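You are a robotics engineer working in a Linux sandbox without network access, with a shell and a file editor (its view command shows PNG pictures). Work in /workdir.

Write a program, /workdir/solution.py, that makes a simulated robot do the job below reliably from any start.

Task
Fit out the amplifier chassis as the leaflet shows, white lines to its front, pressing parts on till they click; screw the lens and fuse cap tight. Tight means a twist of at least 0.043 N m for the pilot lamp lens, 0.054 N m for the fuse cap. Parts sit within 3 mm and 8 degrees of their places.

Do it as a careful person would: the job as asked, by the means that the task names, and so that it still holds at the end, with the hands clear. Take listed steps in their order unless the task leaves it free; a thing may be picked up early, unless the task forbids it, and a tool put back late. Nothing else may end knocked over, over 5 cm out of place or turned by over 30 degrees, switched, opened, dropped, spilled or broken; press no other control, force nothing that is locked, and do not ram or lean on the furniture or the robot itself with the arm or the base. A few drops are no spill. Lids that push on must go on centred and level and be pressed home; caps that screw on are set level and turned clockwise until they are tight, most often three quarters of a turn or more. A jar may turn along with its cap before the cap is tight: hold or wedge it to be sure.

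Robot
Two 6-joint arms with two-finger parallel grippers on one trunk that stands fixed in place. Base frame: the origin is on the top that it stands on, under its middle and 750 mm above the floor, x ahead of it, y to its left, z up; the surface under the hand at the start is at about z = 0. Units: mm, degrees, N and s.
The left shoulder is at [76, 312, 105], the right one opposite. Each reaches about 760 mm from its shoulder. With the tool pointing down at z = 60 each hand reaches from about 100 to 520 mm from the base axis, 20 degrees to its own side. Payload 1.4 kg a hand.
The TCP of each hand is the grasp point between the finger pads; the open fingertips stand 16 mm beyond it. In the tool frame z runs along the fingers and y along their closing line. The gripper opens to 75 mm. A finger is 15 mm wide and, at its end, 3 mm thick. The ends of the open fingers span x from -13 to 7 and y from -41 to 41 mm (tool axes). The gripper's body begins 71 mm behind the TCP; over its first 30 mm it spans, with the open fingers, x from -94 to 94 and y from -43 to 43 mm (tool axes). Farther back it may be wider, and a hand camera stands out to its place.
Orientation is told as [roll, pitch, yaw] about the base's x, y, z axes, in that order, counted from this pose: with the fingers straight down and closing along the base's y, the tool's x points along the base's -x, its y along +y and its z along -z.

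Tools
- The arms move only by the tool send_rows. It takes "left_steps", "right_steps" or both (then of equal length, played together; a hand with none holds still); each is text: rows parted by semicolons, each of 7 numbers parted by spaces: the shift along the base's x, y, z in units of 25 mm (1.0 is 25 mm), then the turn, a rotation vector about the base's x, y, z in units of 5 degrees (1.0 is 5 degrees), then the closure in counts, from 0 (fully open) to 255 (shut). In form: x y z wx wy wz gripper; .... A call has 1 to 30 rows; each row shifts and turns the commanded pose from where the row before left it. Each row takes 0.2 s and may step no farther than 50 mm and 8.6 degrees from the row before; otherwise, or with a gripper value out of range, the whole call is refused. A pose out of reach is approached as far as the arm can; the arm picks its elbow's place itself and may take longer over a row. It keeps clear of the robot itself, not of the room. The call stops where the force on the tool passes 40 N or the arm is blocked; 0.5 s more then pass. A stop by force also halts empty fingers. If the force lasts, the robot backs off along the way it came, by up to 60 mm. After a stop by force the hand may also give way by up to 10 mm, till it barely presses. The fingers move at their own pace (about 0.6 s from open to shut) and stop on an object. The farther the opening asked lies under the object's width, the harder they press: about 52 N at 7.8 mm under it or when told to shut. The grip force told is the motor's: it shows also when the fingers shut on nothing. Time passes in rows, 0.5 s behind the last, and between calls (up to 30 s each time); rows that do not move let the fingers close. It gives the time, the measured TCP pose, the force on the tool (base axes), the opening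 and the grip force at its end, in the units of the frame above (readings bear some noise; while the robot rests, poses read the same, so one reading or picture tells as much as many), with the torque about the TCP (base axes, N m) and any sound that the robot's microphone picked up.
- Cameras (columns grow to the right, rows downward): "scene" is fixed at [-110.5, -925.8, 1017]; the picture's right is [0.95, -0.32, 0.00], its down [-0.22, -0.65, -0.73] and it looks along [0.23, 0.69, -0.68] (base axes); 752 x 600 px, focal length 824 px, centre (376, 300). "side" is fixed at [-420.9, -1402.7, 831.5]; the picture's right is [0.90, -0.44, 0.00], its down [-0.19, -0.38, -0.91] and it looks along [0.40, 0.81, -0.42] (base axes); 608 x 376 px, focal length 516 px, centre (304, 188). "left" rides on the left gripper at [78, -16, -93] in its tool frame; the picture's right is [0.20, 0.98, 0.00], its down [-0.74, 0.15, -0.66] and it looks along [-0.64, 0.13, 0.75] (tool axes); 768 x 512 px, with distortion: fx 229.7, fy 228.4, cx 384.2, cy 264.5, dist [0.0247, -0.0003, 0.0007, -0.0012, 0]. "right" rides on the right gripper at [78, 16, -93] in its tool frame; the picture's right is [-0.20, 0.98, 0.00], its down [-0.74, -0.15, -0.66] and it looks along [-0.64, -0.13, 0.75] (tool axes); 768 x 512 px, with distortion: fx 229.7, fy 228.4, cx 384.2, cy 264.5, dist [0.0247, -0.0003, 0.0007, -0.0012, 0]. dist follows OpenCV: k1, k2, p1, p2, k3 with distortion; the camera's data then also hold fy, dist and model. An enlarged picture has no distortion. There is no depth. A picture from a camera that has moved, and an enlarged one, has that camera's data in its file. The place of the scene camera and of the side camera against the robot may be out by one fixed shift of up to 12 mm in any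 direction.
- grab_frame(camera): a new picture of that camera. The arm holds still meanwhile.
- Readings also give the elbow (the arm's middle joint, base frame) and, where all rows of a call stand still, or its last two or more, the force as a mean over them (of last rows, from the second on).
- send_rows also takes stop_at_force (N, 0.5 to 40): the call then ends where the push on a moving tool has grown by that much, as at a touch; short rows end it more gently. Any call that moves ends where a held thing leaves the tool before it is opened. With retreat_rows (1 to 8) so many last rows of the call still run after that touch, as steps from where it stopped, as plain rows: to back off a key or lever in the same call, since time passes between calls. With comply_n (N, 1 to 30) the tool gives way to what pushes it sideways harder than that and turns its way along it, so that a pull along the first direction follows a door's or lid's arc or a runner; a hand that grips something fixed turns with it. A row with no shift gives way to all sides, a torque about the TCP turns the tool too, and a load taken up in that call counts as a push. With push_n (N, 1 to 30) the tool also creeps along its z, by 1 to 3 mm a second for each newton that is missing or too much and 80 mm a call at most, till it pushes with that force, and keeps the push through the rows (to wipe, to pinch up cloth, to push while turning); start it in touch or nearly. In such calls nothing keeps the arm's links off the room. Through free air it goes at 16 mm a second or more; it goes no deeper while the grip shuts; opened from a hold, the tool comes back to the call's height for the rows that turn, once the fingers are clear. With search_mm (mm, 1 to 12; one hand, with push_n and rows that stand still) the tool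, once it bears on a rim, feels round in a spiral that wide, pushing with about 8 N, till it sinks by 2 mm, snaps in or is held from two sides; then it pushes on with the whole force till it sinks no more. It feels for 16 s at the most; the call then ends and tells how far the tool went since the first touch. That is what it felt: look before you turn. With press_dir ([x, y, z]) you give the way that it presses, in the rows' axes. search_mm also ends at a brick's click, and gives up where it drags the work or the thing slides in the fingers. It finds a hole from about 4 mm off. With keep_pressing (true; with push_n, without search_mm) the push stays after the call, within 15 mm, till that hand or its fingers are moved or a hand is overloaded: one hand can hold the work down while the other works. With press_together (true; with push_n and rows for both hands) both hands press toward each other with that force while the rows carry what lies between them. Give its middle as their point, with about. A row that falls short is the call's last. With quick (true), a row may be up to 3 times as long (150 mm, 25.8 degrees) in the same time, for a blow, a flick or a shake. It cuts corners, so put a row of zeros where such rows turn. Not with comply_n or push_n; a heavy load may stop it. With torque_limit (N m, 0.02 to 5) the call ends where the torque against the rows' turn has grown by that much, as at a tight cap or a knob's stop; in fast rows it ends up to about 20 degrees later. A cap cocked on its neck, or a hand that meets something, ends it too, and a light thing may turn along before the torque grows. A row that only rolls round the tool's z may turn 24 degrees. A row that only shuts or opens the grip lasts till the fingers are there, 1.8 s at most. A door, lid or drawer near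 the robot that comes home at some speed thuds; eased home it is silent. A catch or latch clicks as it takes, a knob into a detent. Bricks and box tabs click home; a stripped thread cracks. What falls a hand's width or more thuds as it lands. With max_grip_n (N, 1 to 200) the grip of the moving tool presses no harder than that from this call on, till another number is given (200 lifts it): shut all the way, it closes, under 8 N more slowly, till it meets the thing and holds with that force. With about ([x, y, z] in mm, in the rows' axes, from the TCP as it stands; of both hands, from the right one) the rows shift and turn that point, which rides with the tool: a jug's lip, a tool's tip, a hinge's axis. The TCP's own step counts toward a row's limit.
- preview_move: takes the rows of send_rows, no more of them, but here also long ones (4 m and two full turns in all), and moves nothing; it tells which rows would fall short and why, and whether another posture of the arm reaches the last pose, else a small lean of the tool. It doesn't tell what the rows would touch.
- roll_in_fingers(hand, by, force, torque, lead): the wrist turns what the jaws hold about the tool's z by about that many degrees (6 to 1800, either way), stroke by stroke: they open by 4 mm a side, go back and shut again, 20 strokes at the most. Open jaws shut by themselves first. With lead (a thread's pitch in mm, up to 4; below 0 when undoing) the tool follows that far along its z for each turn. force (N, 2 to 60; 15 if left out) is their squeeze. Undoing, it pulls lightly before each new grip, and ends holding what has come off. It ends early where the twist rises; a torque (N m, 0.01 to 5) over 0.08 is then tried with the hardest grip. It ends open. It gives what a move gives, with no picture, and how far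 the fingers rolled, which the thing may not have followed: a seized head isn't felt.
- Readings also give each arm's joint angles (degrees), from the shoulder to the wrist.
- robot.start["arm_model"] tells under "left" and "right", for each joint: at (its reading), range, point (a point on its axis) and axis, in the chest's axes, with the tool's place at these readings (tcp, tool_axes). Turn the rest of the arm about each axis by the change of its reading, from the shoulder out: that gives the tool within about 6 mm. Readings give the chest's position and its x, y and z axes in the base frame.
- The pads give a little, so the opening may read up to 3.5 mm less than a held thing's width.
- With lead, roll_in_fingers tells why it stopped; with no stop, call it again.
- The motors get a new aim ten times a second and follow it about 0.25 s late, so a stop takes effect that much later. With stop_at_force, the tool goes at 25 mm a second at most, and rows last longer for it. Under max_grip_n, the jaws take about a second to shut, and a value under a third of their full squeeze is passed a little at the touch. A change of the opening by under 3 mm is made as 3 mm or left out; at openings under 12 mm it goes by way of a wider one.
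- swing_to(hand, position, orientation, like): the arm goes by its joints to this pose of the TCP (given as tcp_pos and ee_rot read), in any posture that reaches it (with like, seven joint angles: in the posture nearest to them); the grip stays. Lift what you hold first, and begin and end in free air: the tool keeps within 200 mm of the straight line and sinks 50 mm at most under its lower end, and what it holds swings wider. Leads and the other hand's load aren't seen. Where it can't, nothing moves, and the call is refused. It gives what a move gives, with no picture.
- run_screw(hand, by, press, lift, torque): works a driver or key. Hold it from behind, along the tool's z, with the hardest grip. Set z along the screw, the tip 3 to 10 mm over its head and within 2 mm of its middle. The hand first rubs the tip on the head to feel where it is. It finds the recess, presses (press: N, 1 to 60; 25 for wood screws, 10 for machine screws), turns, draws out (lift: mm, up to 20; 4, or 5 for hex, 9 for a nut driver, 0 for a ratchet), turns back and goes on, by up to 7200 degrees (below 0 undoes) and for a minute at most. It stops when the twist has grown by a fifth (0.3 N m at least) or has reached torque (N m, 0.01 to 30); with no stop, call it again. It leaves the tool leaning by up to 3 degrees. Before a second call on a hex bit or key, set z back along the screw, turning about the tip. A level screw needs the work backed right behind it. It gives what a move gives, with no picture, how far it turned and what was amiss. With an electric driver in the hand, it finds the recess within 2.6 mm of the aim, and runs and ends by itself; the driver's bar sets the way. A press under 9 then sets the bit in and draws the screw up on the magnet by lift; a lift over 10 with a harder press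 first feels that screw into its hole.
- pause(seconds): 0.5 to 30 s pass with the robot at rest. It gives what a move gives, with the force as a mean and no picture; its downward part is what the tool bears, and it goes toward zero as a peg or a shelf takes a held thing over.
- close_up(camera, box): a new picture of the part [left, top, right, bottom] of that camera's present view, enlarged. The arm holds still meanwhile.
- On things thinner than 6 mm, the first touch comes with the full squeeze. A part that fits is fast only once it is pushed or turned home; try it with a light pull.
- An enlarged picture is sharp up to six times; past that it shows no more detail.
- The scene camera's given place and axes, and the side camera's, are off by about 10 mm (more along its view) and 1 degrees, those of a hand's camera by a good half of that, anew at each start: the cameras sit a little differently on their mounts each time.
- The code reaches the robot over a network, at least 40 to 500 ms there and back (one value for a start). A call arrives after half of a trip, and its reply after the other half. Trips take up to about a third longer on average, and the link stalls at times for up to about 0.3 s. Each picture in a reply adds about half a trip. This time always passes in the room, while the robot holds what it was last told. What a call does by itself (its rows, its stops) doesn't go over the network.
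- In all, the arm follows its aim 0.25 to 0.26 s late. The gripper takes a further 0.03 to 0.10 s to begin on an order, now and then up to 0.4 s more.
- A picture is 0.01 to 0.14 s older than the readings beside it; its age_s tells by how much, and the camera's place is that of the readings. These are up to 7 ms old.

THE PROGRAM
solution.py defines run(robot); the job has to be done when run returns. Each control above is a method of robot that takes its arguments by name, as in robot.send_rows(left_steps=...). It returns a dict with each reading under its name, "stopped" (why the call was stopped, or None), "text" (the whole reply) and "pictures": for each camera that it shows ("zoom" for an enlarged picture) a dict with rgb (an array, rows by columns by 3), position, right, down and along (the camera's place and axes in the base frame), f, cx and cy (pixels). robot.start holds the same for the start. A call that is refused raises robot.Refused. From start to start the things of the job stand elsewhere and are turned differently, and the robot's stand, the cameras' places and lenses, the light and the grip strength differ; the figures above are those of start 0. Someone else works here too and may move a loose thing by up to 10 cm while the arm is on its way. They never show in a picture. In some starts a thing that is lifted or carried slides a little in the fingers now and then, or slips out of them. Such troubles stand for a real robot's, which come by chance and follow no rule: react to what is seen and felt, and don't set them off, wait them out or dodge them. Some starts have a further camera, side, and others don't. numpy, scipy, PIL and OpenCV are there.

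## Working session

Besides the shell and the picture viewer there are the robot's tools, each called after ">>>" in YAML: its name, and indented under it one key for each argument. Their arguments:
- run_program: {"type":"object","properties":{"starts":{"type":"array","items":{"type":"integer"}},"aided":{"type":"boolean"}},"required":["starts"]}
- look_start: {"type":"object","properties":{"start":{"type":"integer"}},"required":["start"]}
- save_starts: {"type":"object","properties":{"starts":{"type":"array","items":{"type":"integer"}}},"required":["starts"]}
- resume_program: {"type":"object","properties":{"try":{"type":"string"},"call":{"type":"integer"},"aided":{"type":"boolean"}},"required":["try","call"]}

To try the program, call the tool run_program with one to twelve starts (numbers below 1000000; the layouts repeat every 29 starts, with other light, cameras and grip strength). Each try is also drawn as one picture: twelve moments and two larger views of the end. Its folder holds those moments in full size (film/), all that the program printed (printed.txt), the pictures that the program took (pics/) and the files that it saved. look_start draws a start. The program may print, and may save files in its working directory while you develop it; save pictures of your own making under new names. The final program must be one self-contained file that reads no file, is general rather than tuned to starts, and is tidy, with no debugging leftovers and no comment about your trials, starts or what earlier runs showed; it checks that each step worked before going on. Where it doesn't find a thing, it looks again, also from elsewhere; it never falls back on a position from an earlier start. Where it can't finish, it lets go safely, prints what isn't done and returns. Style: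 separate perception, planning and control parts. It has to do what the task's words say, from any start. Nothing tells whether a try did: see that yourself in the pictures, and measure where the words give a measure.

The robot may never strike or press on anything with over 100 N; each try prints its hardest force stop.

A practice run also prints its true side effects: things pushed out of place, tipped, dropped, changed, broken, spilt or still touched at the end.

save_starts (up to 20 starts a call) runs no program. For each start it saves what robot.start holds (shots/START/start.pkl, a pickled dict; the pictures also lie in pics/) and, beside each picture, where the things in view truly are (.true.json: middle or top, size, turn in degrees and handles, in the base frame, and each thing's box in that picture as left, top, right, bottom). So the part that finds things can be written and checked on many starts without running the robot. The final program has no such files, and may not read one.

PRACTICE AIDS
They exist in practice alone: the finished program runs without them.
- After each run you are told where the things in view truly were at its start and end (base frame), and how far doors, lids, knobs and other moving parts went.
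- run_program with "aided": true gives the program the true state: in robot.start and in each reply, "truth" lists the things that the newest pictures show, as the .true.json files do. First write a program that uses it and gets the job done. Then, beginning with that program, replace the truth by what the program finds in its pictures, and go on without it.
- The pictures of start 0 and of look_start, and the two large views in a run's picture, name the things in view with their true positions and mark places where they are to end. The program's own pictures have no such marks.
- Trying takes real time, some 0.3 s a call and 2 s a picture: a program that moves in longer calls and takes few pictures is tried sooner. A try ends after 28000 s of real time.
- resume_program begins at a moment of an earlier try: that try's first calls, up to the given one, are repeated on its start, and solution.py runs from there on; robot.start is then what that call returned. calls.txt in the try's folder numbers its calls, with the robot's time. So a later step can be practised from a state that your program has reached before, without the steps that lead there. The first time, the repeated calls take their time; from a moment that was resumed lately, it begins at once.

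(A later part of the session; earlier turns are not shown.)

```bash
cd /workdir && ls && ls src exp dev && wc -l src/*.py
```

```text
b.sh
bak
dev
exp
l.sh
pics
runs
shots
solution.py
src
start0
v
dev:
ba.py
ba0.pkl
ba1.pkl
ba2.py
cal.pkl
found.pkl
founda.pkl
foundb.pkl
lib.py
mont.py
plot.py
rowsa.pkl
rowsb.pkl
sn.py
t1.py
t10.py
t11.py
t12.py
t13.py
t14.py
t15.py
t16.py
t17.py
t18.py
t19.py
t2.py
t20.py
t21.py
t22.py
t23.py
t24.py
t25.py
t26.py
t27.py
t28.py
t29.py
t3.py
t30.py
t31.py
t4.py
t5.py
t6.py
t7.py
t8.py
t9.py
tab.py
v8.pkl
vox.py

exp:
base0.py
base1.py
base2.py
e1.py
e10.py
e11.py
e12.py
e13.py
e14.py
e2.py
e3.py
e4.py
e5.py
e6.py
e7.py
e8.py
e9.py
prim.py

src:
a1_geometry.py
a2_bench.py
a3_parts.py
b_view.py
c_register.py
d_scan.py
e_find.py
f_paths.py
g_moves.py
h_arm.py
i_cell.py
  187 src/a1_geometry.py
  134 src/a2_bench.py
  133 src/a3_parts.py
   72 src/b_view.py
  360 src/c_register.py
  199 src/d_scan.py
  243 src/e_find.py
  156 src/f_paths.py
  204 src/g_moves.py
  112 src/h_arm.py
   85 src/i_cell.py
 1885 total
```

```bash
cd /workdir && cat src/a*.py
```

```text
import functools
import math

import cv2
import numpy as np
from scipy import ndimage
from scipy.optimize import least_squares
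from scipy.spatial.transform import Rotation

# ======================================================================================
# Geometry. Lengths are in mm, angles in degrees; a pose is a 4 x 4 matrix.
# ======================================================================================

EX, EY, EZ = np.eye(3)
TOOL_DOWN = np.diag([-1.0, 1.0, -1.0])


def vec(*values):
    return np.array(values, float)


def unit(v):
    v = np.asarray(v, float)
    return v / (np.linalg.norm(v, axis=-1, keepdims=True) + 1e-12)


def norm(v):
    return float(np.linalg.norm(v))


def cross(a, b):
    return vec(a[1] * b[2] - a[2] * b[1], a[2] * b[0] - a[0] * b[2], a[0] * b[1] - a[1] * b[0])


def wrap(angle):
    return (angle + 180.0) % 360.0 - 180.0


def heading(v):
    return math.degrees(math.atan2(v[1], v[0]))


def level(angle):
    """The horizontal unit vector with this heading."""
    return vec(math.cos(math.radians(angle)), math.sin(math.radians(angle)), 0.0)


def angle_between(a, b):
    return math.degrees(math.acos(np.clip(unit(a) @ unit(b), -1.0, 1.0)))


def rot(rotation_vector):
    return cv2.Rodrigues(np.radians(np.asarray(rotation_vector, float)))[0]


def rotvec(R):
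    return Rotation.from_matrix(R[:3, :3]).as_rotvec(degrees=True)


def align(a, b):
    """The smallest rotation that takes direction a to direction b."""
    axis = cross(unit(a), unit(b))
    return rot(unit(axis) * angle_between(a, b))


def pose(R=np.eye(3), p=(0.0, 0.0, 0.0)):
    T = np.eye(4)
    T[:3, :3], T[:3, 3] = R, p
    return T


def inv(T):
    return pose(T[:3, :3].T, -T[:3, :3].T @ T[:3, 3])


def apply(T, points):
    return np.asarray(points, float) @ T[:3, :3].T + T[:3, 3]


def shifted(T, shift):
    return pose(T[:3, :3], T[:3, 3] + shift)


def turned(T, rotation_vector, about):
    R = rot(rotation_vector)
    return pose(R @ T[:3, :3], about + R @ (T[:3, 3] - about))


def blend(A, B, share):
    R = rot(share * rotvec(B[:3, :3] @ A[:3, :3].T)) @ A[:3, :3]
    return pose(R, A[:3, 3] + share * (B[:3, 3] - A[:3, 3]))


def pose_gap(A, B):
    """The distance and the angle between two poses."""
    return norm(A[:3, 3] - B[:3, 3]), norm(rotvec(A[:3, :3] @ B[:3, :3].T))


def frame_on_axis(axis, front=EX):
    """A rotation whose z is the axis and whose x lies toward front."""
    z = unit(axis)
    if abs(z @ unit(front)) > 0.99:
        front = EY if abs(z[1]) < 0.9 else EZ
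    y = unit(cross(z, front))
    return np.column_stack([cross(y, z), y, z])


# ======================================================================================
# Arm kinematics. The joints are swing, shoulder, elbow, wrist pitch, wrist yaw and roll,
# all with the right arm's signs and with the wrist yaw counted from straight.
# ======================================================================================


class Kinematics:
    SHOULDER_OUT = 20.0
    UPPER_ARM = 264.0
    FOREARM = 252.24
    FOREARM_BEND = 13.76
    WRIST = 74.0
    HAND = vec(44.0, 0.0, 166.3)
    HAND_WEIGHT_AT = vec(-35.0, 0.0, -95.0)

    def __init__(self, model, chest):
        self.sign = model["axis"][0][2]
        self.sign_of_side = 1 if model["point"][0][1] > 0 else -1
        self.base = vec(*model["point"][0][:2], 0.0) + vec(0.0, 0.0, chest[2])
        ends = np.array([self.from_reading([r[k] for r in model["range"]]) for k in (0, 1)])
        self.low, self.high = ends.min(0), ends.max(0)

    def from_reading(self, a):
        s = self.sign
        return vec(s * a[0], a[1], a[3], a[4], s * (a[5] - 90.0), s * a[6])

    def chain(self, q):
        """The shoulder, elbow, wrist and hand root as points, and the tool's pose."""
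        out = level(q[0])
        side = vec(-out[1], out[0], 0.0)

        def way(pitch):
            return out * math.sin(math.radians(pitch)) + EZ * math.cos(math.radians(pitch))

        shoulder = self.base + self.SHOULDER_OUT * out
        elbow = shoulder + self.UPPER_ARM * way(q[1])
        wrist = elbow + self.FOREARM * way(q[1] + q[2] - self.FOREARM_BEND)
        z = way(q[1] + q[2] + q[3])
        root = wrist + self.WRIST * z
        R = np.column_stack([cross(side, z), side, z]) @ rot(EX * q[4]) @ rot(EZ * q[5])
        return np.array([shoulder, elbow, wrist, root]), pose(R, root + R @ self.HAND)

    def forward(self, q):
        return self.chain(q)[1]

    def loads(self, q):
        """The lever, in units of 100 mm, that the hand's weight has about each joint."""
        (shoulder, elbow, wrist, root), T = self.chain(q)
        side = level(q[0] + 90.0)
        axes = np.array([EZ, side, side, side, cross(side, unit(root - wrist)), T[:3, 2]])
        arms = apply(T, self.HAND_WEIGHT_AT) - np.array([shoulder, shoulder, elbow, wrist, root, root])
        return (arms[:, 0] * axes[:, 1] - arms[:, 1] * axes[:, 0]) / 100.0

    def inverse(self, T):
        """The joints for one tool pose or many, whatever their limits; not a number out of reach."""
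        x, y, z = np.moveaxis(T[..., :3, 3] - T[..., :3, :3] @ self.HAND - self.base, -1, 0)
        swing = np.arctan2(y, x)
        cos, sin = np.cos(swing)[..., None], np.sin(swing)[..., None]
        out, side, up = T[..., 0, :3] * cos + T[..., 1, :3] * sin, T[..., 1, :3] * cos - T[..., 0, :3] * sin, T[..., 2, :3]
        yaw = -np.arcsin(np.clip(side[..., 2], -1, 1))
        pitch = np.arctan2(out[..., 2], up[..., 2]) % (2 * math.pi)
        r = np.hypot(x, y) - self.WRIST * np.sin(pitch) - self.SHOULDER_OUT
        h = z - self.WRIST * np.cos(pitch)
        a, b = self.UPPER_ARM, self.FOREARM
        c = (r * r + h * h - a * a - b * b) / (2 * a * b)
        bend = np.arccos(np.where(np.abs(c) > 0.99, np.nan, c))
        shoulder = np.arctan2(r, h) - np.arctan2(b * np.sin(bend), a + b * c)
        elbow = bend + math.radians(self.FOREARM_BEND)
        across = out * np.cos(pitch)[..., None] - up * np.sin(pitch)[..., None]
        roll = np.arctan2(-across[..., 1], across[..., 0])
        return np.degrees(np.stack([swing, shoulder, elbow, pitch - shoulder - elbow, yaw, roll], -1))

    def margin(self, q):
        """How far the joints stay from their limits."""
        return np.nan_to_num(np.minimum(q - self.low, self.high - q).min(-1), nan=-99.0)


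def pose_from_reading(position, roll_pitch_yaw):
    R = Rotation.from_euler("xyz", roll_pitch_yaw, degrees=True).as_matrix()
    return pose(R @ TOOL_DOWN, position)


# ======================================================================================
# The workplace. All places are in the bench frame: its origin is on the table under the
# middle of the chassis, x points to the chassis's back, y to its left and z up. Where the
# bench stands against the robot is found anew at each start.
# ======================================================================================

MAT_TOP, CHASSIS_TOP = 9.0, 59.0
MAT = (-125.0, 92.0, -456.0, 456.0)
CHASSIS = (-85.0, 85.0, -200.0, 200.0)
STRIP = (-83.4, -37.6, -197.0, 197.0)
BIG_RACK, BIG_RACK_TOP = (52.0, 92.0, 228.0, 449.0), 24.6
SMALL_RACK, SMALL_RACK_TOP = (-4.8, 27.2, 232.0, 372.0), 21.2
BIG_HOLES = [vec(72.1, 251.0 + 58.0 * i, BIG_RACK_TOP) for i in range(4)]
SMALL_HOLES = [vec(11.2, 252.0 + 50.0 * i, SMALL_RACK_TOP) for i in range(3)]
FUSE_STAND = vec(-42.4, 247.4, 21.0)
OCTAL_SOCKETS = [vec(51, 140, 73), vec(51, 78, 73), vec(51, 16, 73), vec(-5, -4, 73)]
NOVAL_SOCKETS = [vec(-3, 165, 67.2), vec(-3, 113, 67.2), vec(-3, 61, 67.2)]
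SHAFTS = [vec(-59, 165 - 48 * i, 72) for i in range(5)]
PILOT_STUD = vec(-59, -95, 68)
FUSE_HOLDER = vec(-59, -160, 79)


class Solid:
    """A box or, if round, a cylinder along its z; T is the pose of its middle."""

    def __init__(self, T, half, round=False, material="other"):
        self.T, self.half, self.round, self.material = T, vec(*half), round, material


def block(outline, top, bottom=-50.0, material="other"):
    x0, x1, y0, y1 = outline
    middle = ((x0 + x1) / 2, (y0 + y1) / 2, (top + bottom) / 2)
    return Solid(pose(p=middle), ((x1 - x0) / 2, (y1 - y0) / 2, (top - bottom) / 2), False, material)


def rod(a, b, radius):
    return Solid(pose(frame_on_axis(b - a), (a + b) / 2), (radius, radius, norm(b - a) / 2), True)


def post(top, radius):
    return rod(top * (1, 1, 0), top, radius)


def floors():
    """The table, and the board with the mat on it."""
    return [block((-900, 900, -1200, 1200), 0.0, material="table"), block(MAT, MAT_TOP, material="mat"),
            block(np.add(MAT, (-3, 3, -3, 3)), MAT_TOP - 1.5, material="wood")]


def fixtures():
    solids = [block(CHASSIS, CHASSIS_TOP, material="steel"), block(STRIP, CHASSIS_TOP + 0.3, material="strip"),
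              block(BIG_RACK, BIG_RACK_TOP, material="wood"), block(SMALL_RACK, SMALL_RACK_TOP, material="wood"),
              block(FUSE_STAND[[0, 0, 1, 1]] + (-12, 12, -12, 12), FUSE_STAND[2], material="wood"),
              block((14, 72, -100, -40), 110.0), block((5, 80, -192, -110), 128.0),
              post(PILOT_STUD, 6.0), post(FUSE_HOLDER, 6.7)]
    solids += [post(p, 16.3) for p in OCTAL_SOCKETS] + [post(p, 10.6) for p in NOVAL_SOCKETS]
    return solids + [post(p, 3.2) for p in SHAFTS]


def furniture():
    leaflet = Solid(pose(rot(EY * 20), (150, 0, 0)) @ pose(p=(30, 0, 150)), (30, 210, 170))
    return [leaflet,
            block((141, 190, 395, 475), 40.0, 33.0), block((186, 330, 374, 491), 90.0),  # label printer, its tray
            block((205, 330, 268, 348), 120.0),  # stapler
            block((56, 122, 527, 720), 28.0), block((118, 330, 527, 720), 52.0),  # scale
            block((-74, 40, 544, 700), 80.0),  # carton
            block((100, 215, -402, -227), 42.0), block((215, 330, -402, -227), 70.0),  # calculator
            block((118, 330, -700, -445), 32.0),  # tray
            block((330, 500, -900, 900), 900.0)]  # wall


class Room:
    """A set of solids that tells distances and lines of sight."""

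    def __init__(self, solids):
        self.solids = list(solids)
        self.into = np.array([inv(s.T) for s in self.solids])
        self.R = self.into[:, :3, :3].transpose(2, 1, 0).reshape(3, -1)
        self.p = self.into[:, :3, 3].T
        self.half = np.array([s.half for s in self.solids]).T
        self.round = np.array([s.round for s in self.solids])

    def _local(self, points):
        return (points @ self.R).reshape(len(points), 3, -1) + self.p

    @staticmethod
    def _distance(local, half, round):
        """Signed distances of points, given in their solids' own axes along the second dimension."""
        c = np.abs(local)
        x = np.where(round, np.hypot(c[:, 0], c[:, 1]), c[:, 0]) - half[0]
        y = np.where(round, x, c[:, 1] - half[1])
        z = c[:, 2] - half[2]
        outside = np.maximum(x, 0) ** 2 + np.maximum(y, 0) ** 2 * ~round + np.maximum(z, 0) ** 2
        return np.sqrt(outside) + np.minimum(np.maximum(np.maximum(x, y), z), 0)

    def distances(self, points):
        """The signed distance of each point (rows) from each solid (columns)."""
        return self._distance(self._local(points), self.half, self.round)

    def least_distance(self, poses, groups, enough):
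        """For each pose of a body made of groups of balls, its distance from the room, if less than enough."""
        middles = groups[..., :3].mean(1)
        sizes = (np.linalg.norm(groups[..., :3] - middles[:, None], axis=-1) + groups[..., 3]).max(1)
        least = np.full(len(poses), float(enough))
        for first in range(0, len(poses), 200):
            T = poses[first:first + 200]
            rough = self.distances((middles @ T[:, :3, :3].transpose(0, 2, 1) + T[:, None, :3, 3]).reshape(-1, 3))
            n, group, solid = np.nonzero(rough.reshape(len(T), len(groups), -1) < sizes[:, None] + enough)
            into = self.into[solid] @ T[n]
            local = into[:, :3, :3] @ groups[group, :, :3].transpose(0, 2, 1) + into[:, :3, 3:]
            fine = self._distance(local, self.half[:, solid, None], self.round[solid, None]) - groups[group, :, 3]
            np.minimum.at(least, first + n, fine.min(1))
        return least

    def _entries(self, starts, ways, shrink):
        """Where along each way (rows) it enters each solid (columns), taken as a box; infinite if it does not."""
        a = self._local(starts).astype(np.float32)
        d = (ways @ self.R).reshape(len(ways), 3, -1).astype(np.float32) + 1e-9
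        half = np.maximum(self.half - shrink, 0.1).astype(np.float32)
        half[:2] *= np.where(self.round, 0.9, 1.0)
        t0, t1 = (-half - a) / d, (half - a) / d
        enter, leave = np.minimum(t0, t1).max(1), np.maximum(t0, t1).min(1)
        return np.where((enter < leave) & (leave > 0), enter, np.inf)

    def hides(self, eye, points):
        """Whether a solid stands between the eye and each point."""
        return self._entries(points, eye - points, 1.0).min(1) < 1

    def cast(self, starts, ways):
        """Which solid each ray meets first, and how far along its way."""
        entries = self._entries(starts, ways, 0.0)
        return entries.argmin(1), entries.min(1)


# ======================================================================================
# The parts. Each is round about its own z, which starts at its foot; its x points to its
# white line, if it has one.
# ======================================================================================


class Kind:
    """outline: (height, radius, material) corners from the middle of the foot round to the middle of the top.

    glass: the clear bulb's ends and radius.
    line: the white line's stretches, each with two ends as (height, radius), a width and a contrast."""

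    def __init__(self, name, count, outline, glass=None, line=()):
        self.name, self.count, self.outline, self.glass, self.line = name, count, outline, glass, line
        self.length = outline[-1][0]
        self.radius = max([r for _, r, _ in outline] + [glass[2] if glass else 0.0])
        self.pins = max([(0.0, 0.0)] + [(h, r) for h, r, material in outline if material == "pins"])

    def girth(self, heights):
        """The radius that fingers would meet at these heights."""
        steps = [h + 1e-3 * i for i, (h, _, _) in enumerate(self.outline)]
        radii = np.interp(heights, steps, [r for _, r, _ in self.outline], 0, 0)
        if self.glass:
            radii = np.where((heights > self.glass[0]) & (heights < self.glass[1]), self.glass[2], radii)
        return radii


def octal_tube(name, count, base, top):
    outline = [(0, 9.5, "pins"), (12, 9.5, "pins"), (12, 16, base), (32.5, 16, base), (32.5, 8.5, base),
               (36, 8.5, "anode"), (36, 13.1, "mica"), (37, 13.1, "mica"), (37, 8.5, "mica"), (top - 13.4, 8.5, "anode"),
               (top - 8, 8.5, "mica"), (top - 8, 14.2, "mirror"), (top - 4, 12, "mirror"), (top, 0, "mirror")]
    return Kind(name, count, outline, (32.5, top - 8, 14.2), [((15, 16.2), (28, 16.2), 2.6, 1.0)])


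def knob(name, count, colour):
    outline = [(0, 3.3, "hole"), (0, 11.7, colour), (2.5, 11.7, colour), (2.5, 9.4, colour), (16.6, 9.4, colour),
               (18.6, 8.5, colour), (18.6, 0, colour)]
    return Kind(name, count, outline, line=[((18.8, 3), (18.8, 8.5), 2.0, 1.0), ((6, 9.6), (16, 9.6), 2.0, 1.0)])


POWER = octal_tube("power tube", 2, "black", 77)
RECTIFIER = octal_tube("rectifier", 1, "red", 87)
CAPACITOR = Kind("capacitor", 1, [(0, 9.5, "pins"), (12, 9.5, "pins"), (12, 16.2, "black"), (66, 16.2, "blue"),
                                  (66, 14.6, "blue"), (68, 14.6, "metal"), (68, 0, "metal")],
                 line=[((18, 16.3), (61, 16.3), 2.6, 1.3), ((68.2, 6), (68.2, 12), 2.6, 0.15)])
PREAMP = Kind("preamp tube", 3, [(0, 6, "pins"), (7.5, 6, "pins"), (11.5, 6.2, "anode"), (11.5, 9.4, "mica"),
                                 (12.5, 9.4, "mica"), (12.5, 6.2, "mica"), (43, 6.2, "anode"), (48.5, 6.2, "mica"),
                                 (48.5, 10.2, "mirror"), (53, 8.7, "mirror"), (56, 0, "mirror")], (7.5, 48.5, 10.2))
SHIELD = Kind("shield", 3, [(0, 13.1, "black"), (61.5, 13.1, "steel"), (63, 12.9, "metal"),
                            (63, 4.5, "metal"), (63, 0, "hole")])
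FUSE = Kind("fuse", 1, [(0, 3.1, "metal"), (7, 3.1, "steel"), (25, 3, "mica"), (32, 3.1, "steel"), (32, 0, "metal")])
LENS = Kind("pilot lamp lens", 1, [(0, 9.6, "mirror"), (8, 9.6, "mirror"), (8, 7.6, "metal"), (12.2, 6.4, "amber"),
                                   (15, 4, "amber"), (15, 0, "amber")])
CAP = Kind("fuse cap", 1, [(0, 10.4, "black"), (25, 10.4, "black"), (25, 0, "black")])
BLACK_KNOB = knob("black knob", 3, "black")
RED_KNOB = knob("red knob", 2, "red")


class Part:
    """A part at a pose. line_seen: its x truly points to its white line, rather than to where that is likely."""

    def __init__(self, kind, T, score=0.0):
        self.kind, self.T, self.score = kind, T, score
        self.line_seen, self.fitted = False, False

    @property
    def axis(self):
        return self.T[:3, 2]

    @property
    def tilt(self):
        return angle_between(self.axis, EZ)

    def at(self, height):
        return self.T[:3, 3] + height * self.axis

    @property
    def middle(self):
        return self.at(self.kind.length / 2)

    def bands(self):
        pins, radius = self.kind.pins
        return [(0.0, pins, radius)] * (pins > 0) + [(pins, self.kind.length, self.kind.radius)]

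    def solids(self):
        return [rod(self.at(low), self.at(high), radius) for low, high, radius in self.bands()]

    def balls(self):
        """Balls (x, y, z, radius) that roughly fill the part."""
        balls = []
        for low, high, radius in self.bands():
            r = min(radius, (high - low) / 2)
            rim = [(radius - r) * self.T[:3, :3] @ level(a) for a in range(0, 360, 60 if r < radius else 360)]
            for z in np.linspace(low + 0.7 * r, high - 0.7 * r, math.ceil((high - low) / (1.2 * r))):
                balls += [(*(self.at(z) + out), r) for out in rim]
        return np.array(balls)


def placed(kind, middle, axis, front=EX, score=0.0):
    return Part(kind, pose(frame_on_axis(axis, front), middle - unit(axis) * kind.length / 2), score)


# ======================================================================================
# The job, in the leaflet's order
# ======================================================================================


class Seat:
    """Where a part goes. The heights are those of the part's foot: clear of everything, on each rim
    that it has to slip past, and home. It is then pressed, screwed (by this lead a turn) or just left."""

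    def __init__(self, name, kind, place, clear, rims, home, pressed=False, lead=0.0):
        self.name, self.kind, self.place = name, kind, place * (1, 1, 0)
        self.clear, self.rims, self.home, self.pressed, self.lead = clear, rims, home, pressed, lead

    def pose(self, height):
        """The part's pose at a height, with its white line to the front."""
        return pose(rot(180 * EZ), self.place + height * EZ)


def leaflet():
    octal = zip(("first power socket", "second power socket", "rectifier socket", "capacitor socket"),
                (POWER, POWER, RECTIFIER, CAPACITOR), OCTAL_SOCKETS)
    knobs = (RED_KNOB, BLACK_KNOB, BLACK_KNOB, BLACK_KNOB, RED_KNOB)
    return ([Seat(name, kind, place, 73, [73], 61, pressed=True) for name, kind, place in octal]
            + [Seat(f"preamp socket {i + 1}", PREAMP, p, 67.2, [67.2], 60, pressed=True) for i, p in enumerate(NOVAL_SOCKETS)]
            + [Seat(f"preamp tube {i + 1}", SHIELD, p, 116, [112, 67.2], 59.5, pressed=True) for i, p in enumerate(NOVAL_SOCKETS)]
            + [Seat("fuse holder", FUSE, FUSE_HOLDER, 79, [79], 61),
               Seat("pilot lamp", LENS, PILOT_STUD, 68, [68], 59.5, lead=1.0),
               Seat("fuse holder", CAP, FUSE_HOLDER, 91, [79], 70.5, lead=1.5)]
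            + [Seat(f"shaft {i + 1}", kind, p, 72, [72], 61, pressed=True) for i, (kind, p) in enumerate(zip(knobs, SHAFTS))])
```

```bash
cd /workdir && cat src/b_view.py src/c_register.py
```

```text
# ======================================================================================
# Perception: pictures
# ======================================================================================


class View:
    """A picture with its lens and the pose T of its camera."""

    def __init__(self, picture, T=None):
        self.rgb = np.ascontiguousarray(picture["rgb"], np.uint8)
        self.past_fingers = EZ
        self.height, self.width = self.rgb.shape[:2]
        self.f = vec(picture["f"], picture.get("fy", picture["f"]))
        self.centre = vec(picture["cx"], picture["cy"])
        self.dist = np.asarray(picture.get("dist", np.zeros(5)), float)
        axes = np.column_stack([picture["right"], picture["down"], picture["along"]])
        self.T = pose(Rotation.from_matrix(axes).as_matrix(), picture["position"]) if T is None else T

    @property
    def eye(self):
        return self.T[:3, 3]

    def blurred(self, sigma=0.7):
        return cv2.GaussianBlur(self.rgb.astype(np.float32), (0, 0), sigma)

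    def _distort(self, n):
        if not self.dist.any():
            return n
        k1, k2, p1, p2 = self.dist[:4]
        x, y = n[..., 0], n[..., 1]
        r2 = np.minimum(x * x + y * y, 9.0)
        radial = 1 + k1 * r2 + k2 * r2 * r2
        return np.stack([x * radial + 2 * p1 * x * y + p2 * (r2 + 2 * x * x),
                         y * radial + 2 * p2 * x * y + p1 * (r2 + 2 * y * y)], -1)

    def project(self, points, T=None):
        T = self.T if T is None else T
        return self.pixels_of((np.asarray(points, float) - T[:3, 3]) @ T[:3, :3])

    def pixels_of(self, c):
        """The pixels of points given in the camera's own axes."""
        return self._distort(c[..., :2] / np.maximum(c[..., 2:], 1e-3)) * self.f + self.centre

    def shows(self, points, border=2):
        """Whether the points lie in the picture, and clear of the hand's own fingers."""
        c = (np.asarray(points, float) - self.eye) @ self.T[:3, :3]
        return self.inside(self.pixels_of(c), border) & (c[..., 2] > 20) & (c @ self.past_fingers > 0)

    def rays(self, pixels):
        wanted = (np.asarray(pixels, float) - self.centre) / self.f
        n = wanted.copy()
        for _ in range(6):
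            n += wanted - self._distort(n)
        return unit(np.concatenate([n, np.ones_like(n[..., :1])], -1)) @ self.T[:3, :3].T

    def on_plane(self, pixels, z):
        d = self.rays(pixels)
        return self.eye + d * ((z - self.eye[2]) / np.minimum(d[..., 2:], -1e-3))

    def inside(self, pixels, border=2):
        x, y = pixels[..., 0], pixels[..., 1]
        return (x > border) & (y > border) & (x < self.width - 1 - border) & (y < self.height - 1 - border)

    @staticmethod
    def sample(pixels, image):
        flat = np.clip(np.asarray(pixels).reshape(-1, 2), -9999, 9999).astype(np.float32) - 0.5
        rows = -(-len(flat) // 4096)
        grid = np.resize(flat, (rows, 4096, 2)) if rows > 1 else flat[None]
        got = cv2.remap(image, grid, None, cv2.INTER_LINEAR, borderMode=cv2.BORDER_REPLICATE)
        return got.reshape((-1,) + image.shape[2:])[:len(flat)].reshape(pixels.shape[:-1] + image.shape[2:])


# ======================================================================================
# Perception: where a camera stands, from the edges of the chassis, the racks and the mat
# ======================================================================================

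BRIGHTER = unit(vec(1, 1, 1))


class Edges:
    """Points on edges, each with its tangent and the change of colour across it."""

    def __init__(self, points, tangents, colours):
        self.points, self.tangents = points, unit(tangents)
        self.colours = np.broadcast_to(unit(colours), points.shape)

    def __len__(self):
        return len(self.points)

    def __getitem__(self, chosen):
        return Edges(self.points[chosen], self.tangents[chosen], self.colours[chosen])

    @staticmethod
    def joined(parts):
        return Edges(*[np.concatenate([getattr(e, name) for e in parts]) for name in ("points", "tangents", "colours")])

    @staticmethod
    def circle(centre, radius, outward, count=20):
        a = np.linspace(0, 2 * math.pi, count, endpoint=False)
        u = np.column_stack([np.cos(a), np.sin(a), 0 * a])
        return Edges(centre + radius * u, np.cross(EZ, u), outward)

    @staticmethod
    def line(corners, rightward, spacing):
        parts = []
        for a, b in zip(corners[:-1], corners[1:]):
            count = max(1, round(norm(b - a) / spacing))
            points = a + np.outer((np.arange(count) + 0.5) / count, b - a)
            parts.append(Edges(points, np.tile(b - a, (count, 1)), rightward))
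        return Edges.joined(parts)

    @staticmethod
    def rectangle(outline, z, outward, spacing):
        x0, x1, y0, y1 = outline
        corners = [vec(x, y, z) for x, y in ((x0, y0), (x1, y0), (x1, y1), (x0, y1), (x0, y0))]
        return Edges.line(corners, outward, spacing)

    def in_picture(self, view, T=None):
        """The edges' pixels and their normals there."""
        pixels = view.project(self.points, T)
        t = unit(view.project(self.points + 0.1 * self.tangents, T) - pixels)
        return pixels, np.column_stack([-t[:, 1], t[:, 0]])


def bench_edges():
    wood = vec(1, 0.7, 0.3)
    parts = [Edges.rectangle(STRIP, CHASSIS_TOP + 0.4, vec(-0.6, 1, 1), 7),
             Edges.rectangle(MAT, MAT_TOP, vec(1, 0.3, -0.8), 9),
             Edges.rectangle(BIG_RACK, BIG_RACK_TOP + 0.3, -wood, 8),
             Edges.rectangle(SMALL_RACK, SMALL_RACK_TOP + 0.3, -wood, 7),
             Edges.circle(FUSE_HOLDER + 0.3 * EZ, 3.6, BRIGHTER, 10),
             Edges.circle(FUSE_HOLDER + 0.3 * EZ, 6.7, vec(1, 0.1, 0.1), 12)]
    ends = Edges.rectangle(CHASSIS, CHASSIS_TOP + 0.4, -BRIGHTER, 8)
    parts.append(ends[np.abs(ends.tangents[:, 0]) > 0.5])
    for p in OCTAL_SOCKETS:
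        parts += [Edges.circle(p + 0.3 * EZ, 10.2, vec(1, 0.6, 0.5)), Edges.circle(p + 0.3 * EZ, 16.3, vec(0, 1, 1))]
    for p in NOVAL_SOCKETS:
        parts += [Edges.circle(p + 0.3 * EZ, 6.5, BRIGHTER, 16), Edges.circle(p + 0.3 * EZ, 10.6, -BRIGHTER, 16)]
    parts += [Edges.circle(p + 0.3 * EZ, 11.0, BRIGHTER, 16) for p in BIG_HOLES]
    parts += [Edges.circle(p + 0.3 * EZ, 7.3, BRIGHTER, 14) for p in SMALL_HOLES]
    return Edges.joined(parts)


def nudged(T, change):
    """T shifted by the first three numbers and turned about its own axes by the last three."""
    return pose(T[:3, :3] @ rot(change[3:]), T[:3, 3] + change[:3])


def nudge_between(A, B):
    return np.concatenate([B[:3, 3] - A[:3, 3], cv2.Rodrigues(A[:3, :3].T @ B[:3, :3])[0].ravel() * 180 / math.pi])


def project_nudged(view, points, changes):
    """The pixels of the points for many small changes of the camera's pose."""
    R = view.T[:3, :3] @ Rotation.from_rotvec(changes[:, 3:], degrees=True).as_matrix()
    return view.pixels_of((points - view.eye - changes[:, None, :3]) @ R)


def best_guess(score, spread, first=2000, rounds=6, draws=400):
    """The vector near zero that scores best, by drawing ever closer round the best so far.

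    spread is a square root of the covariance to begin with."""
    random = np.random.default_rng(0)
    guesses = random.normal(size=(first, len(spread))) @ spread.T
    guesses[0], kept = 0, draws // 20
    for step in range(rounds + 1):
        scores = np.concatenate([score(guesses[i:i + 210]) for i in range(0, len(guesses), 210)])
        best = guesses[np.argsort(-scores)[:kept]]
        noise = random.normal(size=(draws, len(spread))) @ spread.T * 0.55 ** (step + 1)
        guesses = np.concatenate([best, best[random.integers(0, kept, draws)] + noise])
    return best[0], float(scores.max())


def slopes(view, blur):
    """The picture's relative change per pixel along its rows and its columns, as six channels."""
    smooth = view.blurred(blur) + 12.0
    return [cv2.Sobel(smooth, -1, dx, 1 - dx) / (8 * smooth) for dx in (1, 0)]


def edge_strength(view, gradient, pixels, normals, colours):
    across = view.sample(pixels, gradient[0]) * normals[:, :1] + view.sample(pixels, gradient[1]) * normals[:, 1:]
    return np.sum(across * colours, -1) * view.inside(pixels)


def nearest_edges(view, pixels, normals, colours, reach):
    """How far along each normal the edge truly lies, and how strong it is."""
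    steps = np.arange(-reach - 1.5, reach + 1.51, 0.5)
    profile = view.sample(pixels[:, None] + steps[:, None] * normals[:, None], view.blurred())
    profile = np.einsum("nkc,nc->nk", profile, colours / (profile.mean(1) + 12.0))
    slope, steps = profile[:, 2:] - profile[:, :-2], steps[1:-1]
    k = np.argmax((slope * np.exp(-0.5 * (steps / reach) ** 2))[:, 1:-1], 1) + 1
    before, peak, after = (slope[np.arange(len(k)), k + d] for d in (-1, 0, 1))
    between = np.clip(0.5 * (before - after) / np.minimum(before - 2 * peak + after, -1e-6), -1, 1)
    return steps[k] + 0.5 * between, peak * (peak >= before) * (peak >= after)


def edges_in_sight(view, edges, room):
    rise = unit(view.eye - edges.points)[:, 2]
    edges = edges[view.shows(edges.points, 4) & (rise > 0.45)]
    return edges[~room.hides(view.eye, edges.points)] if len(edges) else edges


def search_colours(view, spread):
    """Moves the camera to where the red strip and the blue mat fit the picture best."""
    grid = np.stack(np.meshgrid(np.arange(10.0, view.width, 13), np.arange(4.0, 200, 7)), -1).reshape(-1, 2)
    r, g, b = np.log(view.sample(grid, view.blurred()) + 8.0).T
    red, blue = np.clip((r - g - 0.35) * 4, -1, 1), np.clip((b - r - 0.22) * 5, -1, 1)
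    rays = view.rays(grid) @ view.T[:3, :3]

    def score(changes):
        d = rays @ (view.T[:3, :3] @ Rotation.from_rotvec(changes[:, 3:], degrees=True).as_matrix()).transpose(0, 2, 1)
        eye = view.eye + changes[:, None, :3]

        def hits(outline, z):
            p = eye + d * ((z - eye[..., 2:]) / np.minimum(d[..., 2:], -0.05))
            return (p[..., 0] > outline[0]) & (p[..., 0] < outline[1]) & (p[..., 1] > outline[2]) & (p[..., 1] < outline[3])

        mat = hits(MAT, MAT_TOP) & ~hits(CHASSIS, CHASSIS_TOP) & ~hits(CHASSIS, MAT_TOP)
        mat &= ~hits(BIG_RACK, BIG_RACK_TOP) & ~hits(SMALL_RACK, SMALL_RACK_TOP)
        return (2 * hits(STRIP, CHASSIS_TOP) @ red + mat @ blue) / len(grid)

    view.T = nudged(view.T, best_guess(score, spread, 3000, 7)[0])


def search_edges(view, edges, spread):
    """Moves the camera to where the edges fit the picture best."""
    gradient, normals = slopes(view, 1.8), edges.in_picture(view)[1]

    def score(changes):
        strength = edge_strength(view, gradient, project_nudged(view, edges.points, changes), normals, edges.colours)
        return np.tanh(strength / 0.08).mean(1)

    view.T = nudged(view.T, best_guess(score, spread)[0])


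def fit_edges(view, edges, covariance, reaches):
    """Refines the camera's pose, starting from one with this covariance.

    Gives the information that the picture holds about the pose, and the share of edges that fit."""
    start, change, prior = view.T, np.zeros(6), np.linalg.inv(covariance)
    for reach in reaches:
        pixels, normals = edges.in_picture(view)
        offset, strength = nearest_edges(view, pixels, normals, edges.colours, reach)
        J = np.sum((project_nudged(view, edges.points, 0.01 * np.eye(6)) - pixels) * normals, -1).T / 0.01
        step = np.zeros(6)
        for _ in range(6):
            weight = (strength > 0.06) / (1 + ((offset - J @ step) / (reach / 5)) ** 2) / 0.7 ** 2
            information = J.T @ (J * weight[:, None])
            step = np.linalg.solve(information + prior, J.T @ (weight * offset) - prior @ change)
        change += step
        view.T = nudged(start, change)
    return information, float(np.mean((strength > 0.06) & (np.abs(offset - J @ step) < 0.8)))


# ======================================================================================
# Perception: where each hand truly is. The joints' zeros, their sag, the arm's foot and the
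# camera's mount are all a little off; pictures of the bench and of the fingertips tell how.
# ======================================================================================

CAMERA_AT = vec(78.0, 0.0, -93.0)
FINGERTIP = vec(7.0, 1.8, 15.0)
FINGER_OUTLINE = np.array([(-4, 0, 12.4), (-1.6, 0, 13.9), (6, 0, 14), (7.3, 0.6, 14.3), FINGERTIP, (7, 3, 14),
                           (7, 3.5, 11.8), (7, 4.4, 7), (7, 5.5, -0.3), (7, 6.3, -4.7)])


class Shot:
    """What is known of a hand picture: the joints, and the lens's pose on the tool as told."""

    def __init__(self, joints, play, lens):
        self.joints, self.play, self.lens = joints, play, lens
        self.T = self.weight = None


class ArmModel:
    """Takes joint readings to the true poses of the tool and its camera in the bench frame."""

    ZERO, SAG, PLAY, FOOT, MOUNT = slice(0, 6), slice(6, 12), 12, slice(13, 19), slice(19, 25)
    SPREAD = vec(2, 2, 2, 2.5, 2.5, 4, 0.01, 0.15, 0.2, 0.5, 0.8, 0.8, 0.15, 40, 100, 5, 0.8, 0.8, 3, 4, 4, 4, 0.6, 0.6, 0.6)
    SCATTER = np.diag(vec(0.3, 0.3, 0.3, 0.08, 0.08, 0.08) ** 2)

    def __init__(self, kinematics, bench):
        self.kinematics, self.bench = kinematics, bench
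        self.x, self.covariance = np.zeros(len(self.SPREAD)), np.diag(self.SPREAD ** 2)
        self.prior, self.pull = np.diag(self.SPREAD ** -2.0), np.zeros(len(self.SPREAD))
        self.shots, self.tips = [], []

    def _foot(self, x):
        base = self.kinematics.base
        return pose(rot(x[self.FOOT][3:]), base - self.bench + x[self.FOOT][:3]) @ pose(p=-base)

    def _mount(self, x):
        return nudged(pose(p=CAMERA_AT), x[self.MOUNT]) @ pose(p=-CAMERA_AT)

    def _errors(self, q, play, x):
        errors = x[self.ZERO] + x[self.SAG] * self.kinematics.loads(q)
        errors[0] -= x[self.PLAY] * play
        return errors

    def chain(self, q, play=0.0, x=None):
        x = self.x if x is None else x
        points, T = self.kinematics.chain(q + self._errors(q, play, x))
        foot = self._foot(x)
        return apply(foot, points), foot @ T

    def tool(self, q, play=0.0):
        return self.chain(q, play)[1]

    def joints(self, T, play=0.0):
        """The readings at which the tool truly has this pose; not a number out of reach."""
        q = self.kinematics.inverse(inv(self._foot(self.x)) @ T)
        return q if np.isnan(q).any() else q - self._errors(q - self.x[self.ZERO], play, self.x)

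    def rough_joints(self, poses):
        """The readings for many poses at once, leaving out the sag."""
        return self.kinematics.inverse(inv(self._foot(self.x)) @ poses) - self.x[self.ZERO]

    def on_bench(self, point):
        """A point of the robot's base frame in the bench frame."""
        return apply(self._foot(self.x), point)

    def lens(self, shot):
        """The true pose of a picture's lens in the tool frame."""
        return self._mount(self.x) @ shot.lens

    def camera(self, shot, x=None):
        x = self.x if x is None else x
        return self.chain(shot.joints, shot.play, x)[1] @ self._mount(x) @ shot.lens

    def doubt(self, shot):
        """The covariance of the camera's pose as it is reckoned from the joints."""
        T = self.camera(shot)
        J = np.array([nudge_between(T, self.camera(shot, self.x + 0.01 * e)) for e in np.eye(len(self.x))]).T / 0.01
        return J @ self.covariance @ J.T + self.SCATTER

    def learn_view(self, shot, T, information):
        shot.T = T
        shot.weight = np.linalg.cholesky(np.linalg.inv(np.linalg.inv(information + 1e-4 * np.eye(6)) + self.SCATTER)).T
        if len(self.shots) >= 6:
            self._fold(self.shots.pop(0))
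        self.shots.append(shot)
        self._fit()

    def learn_tips(self, lens, directions, points):
        """Takes the directions, in the lens's axes, in which these points of the tool were seen."""
        self.tips = [(lens, d, p) for d, p in zip(directions, points)]
        self._fit()

    def _misfit(self, x, shots, tips):
        parts = [s.weight @ nudge_between(s.T, self.camera(s, x)) for s in shots]
        for lens, direction, point in tips:
            parts.append((unit(apply(inv(self._mount(x) @ lens), point)) - direction) / 0.0015)
        return np.concatenate(parts)

    def _linearised(self, shots, tips):
        misfit = self._misfit(self.x, shots, tips)
        return misfit, np.array([self._misfit(self.x + 0.01 * e, shots, tips) - misfit for e in np.eye(len(self.x))]).T / 0.01

    def _fold(self, shot):
        """Keeps what an old picture told, at half its weight, without keeping the picture."""
        misfit, J = self._linearised([shot], [])
        weight = 0.5 / np.sqrt(1 + (misfit / 2) ** 2)
        self.prior = self.prior + J.T @ (J * weight[:, None])
        self.pull = self.pull + J.T @ (weight * (J @ self.x - misfit))

    def _fit(self):
        for _ in range(4):
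            misfit, J = self._linearised(self.shots, self.tips)
            step = np.zeros(len(self.x))
            for _ in range(5):
                weight = 1 / np.sqrt(1 + ((misfit + J @ step) / 2) ** 2)
                self.covariance = np.linalg.inv(J.T @ (J * weight[:, None]) + self.prior)
                step = -self.covariance @ (J.T @ (weight * misfit) + self.prior @ self.x - self.pull)
            self.x = self.x + step
            if np.abs(step / self.SPREAD).max() < 0.25:
                break


def locate_camera(model, shot, view, edges, room):
    """Finds the camera's pose from the bench's edges and lets the arm's model learn from it."""
    doubt = model.doubt(shot)
    view.T = model.camera(shot)
    if math.sqrt(doubt[1, 1]) > 30:
        search_colours(view, np.linalg.cholesky(doubt))
        doubt = np.diag(vec(3, 3, 4, 1, 1, 1) ** 2)
    seen = edges_in_sight(view, edges, room)
    fewest = 20 if np.trace(doubt) < 6 else 40
    if len(seen) < fewest:
        return False
    middle = seen.points.mean(0)[None]
    sway = project_nudged(view, middle, np.linalg.cholesky(doubt).T) - view.project(middle)
    if norm(sway) > 2.0:
        search_edges(view, seen, 1.5 * np.linalg.cholesky(doubt))
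        seen = edges_in_sight(view, edges, room)
    information, share = fit_edges(view, seen, 25 * doubt, (4, 3, 2, 2))
    if share < 0.45 or share * len(seen) < fewest:
        view.T = model.camera(shot)
        return False
    model.learn_view(shot, view.T, information)
    view.T = model.camera(shot)
    fit_edges(view, seen, 4 * model.SCATTER, (2, 2))
    return True


def locate_fingertips(model, views, gap):
    """Finds the open fingers' outlines in pictures that share one lens, and lets the model learn from them."""
    view, shot = views[0], views[0].shot
    gradients = [slopes(v, 1.2) for v in views]
    outlines = [(FINGER_OUTLINE + EY * gap / 2) * (1, side, 1) for side in (1, -1)]
    fingers = [Edges.line(outline[::-side], BRIGHTER, 0.7) for outline, side in zip(outlines, (1, -1))]

    def score(edges, T, shifts):
        pixels, normals = edges.in_picture(view, T)
        strength = np.array([edge_strength(view, g, pixels + shifts[:, None], normals, edges.colours) for g in gradients])
        return np.sqrt(np.maximum(np.tanh(strength / 0.08).mean(0), 0) + 0.01).mean(1)

    for reach in (80, 6):
        T, steps = model.lens(shot), np.arange(-reach, reach + 1, 2.0)
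        shifts = np.stack(np.meshgrid(steps, steps), -1).reshape(-1, 2)
        maps = [np.array([score(edges, T, row) for row in np.split(shifts, len(steps))]) for edges in fingers]
        middle = shifts[np.argmax(sum(ndimage.maximum_filter(m, (9, 15)) for m in maps) + 0.1 * sum(maps))]
        near = np.all(np.abs(shifts - middle) <= (15, 9), 1)
        directions = []
        for edges, outline, fits in zip(fingers, outlines, maps):
            rough = shifts[np.argmax(fits.ravel() * near)]
            fine, fit = best_guess(lambda s: score(edges, T, rough + s), 1.5 * np.eye(2), 200, 2)
            if fit < 0.5:
                return False
            directions.append(view.rays(view.project(outline[4], T) + rough + fine) @ view.T[:3, :3])
        model.learn_tips(shot.lens, directions, [outline[4] for outline in outlines])
    return True
```

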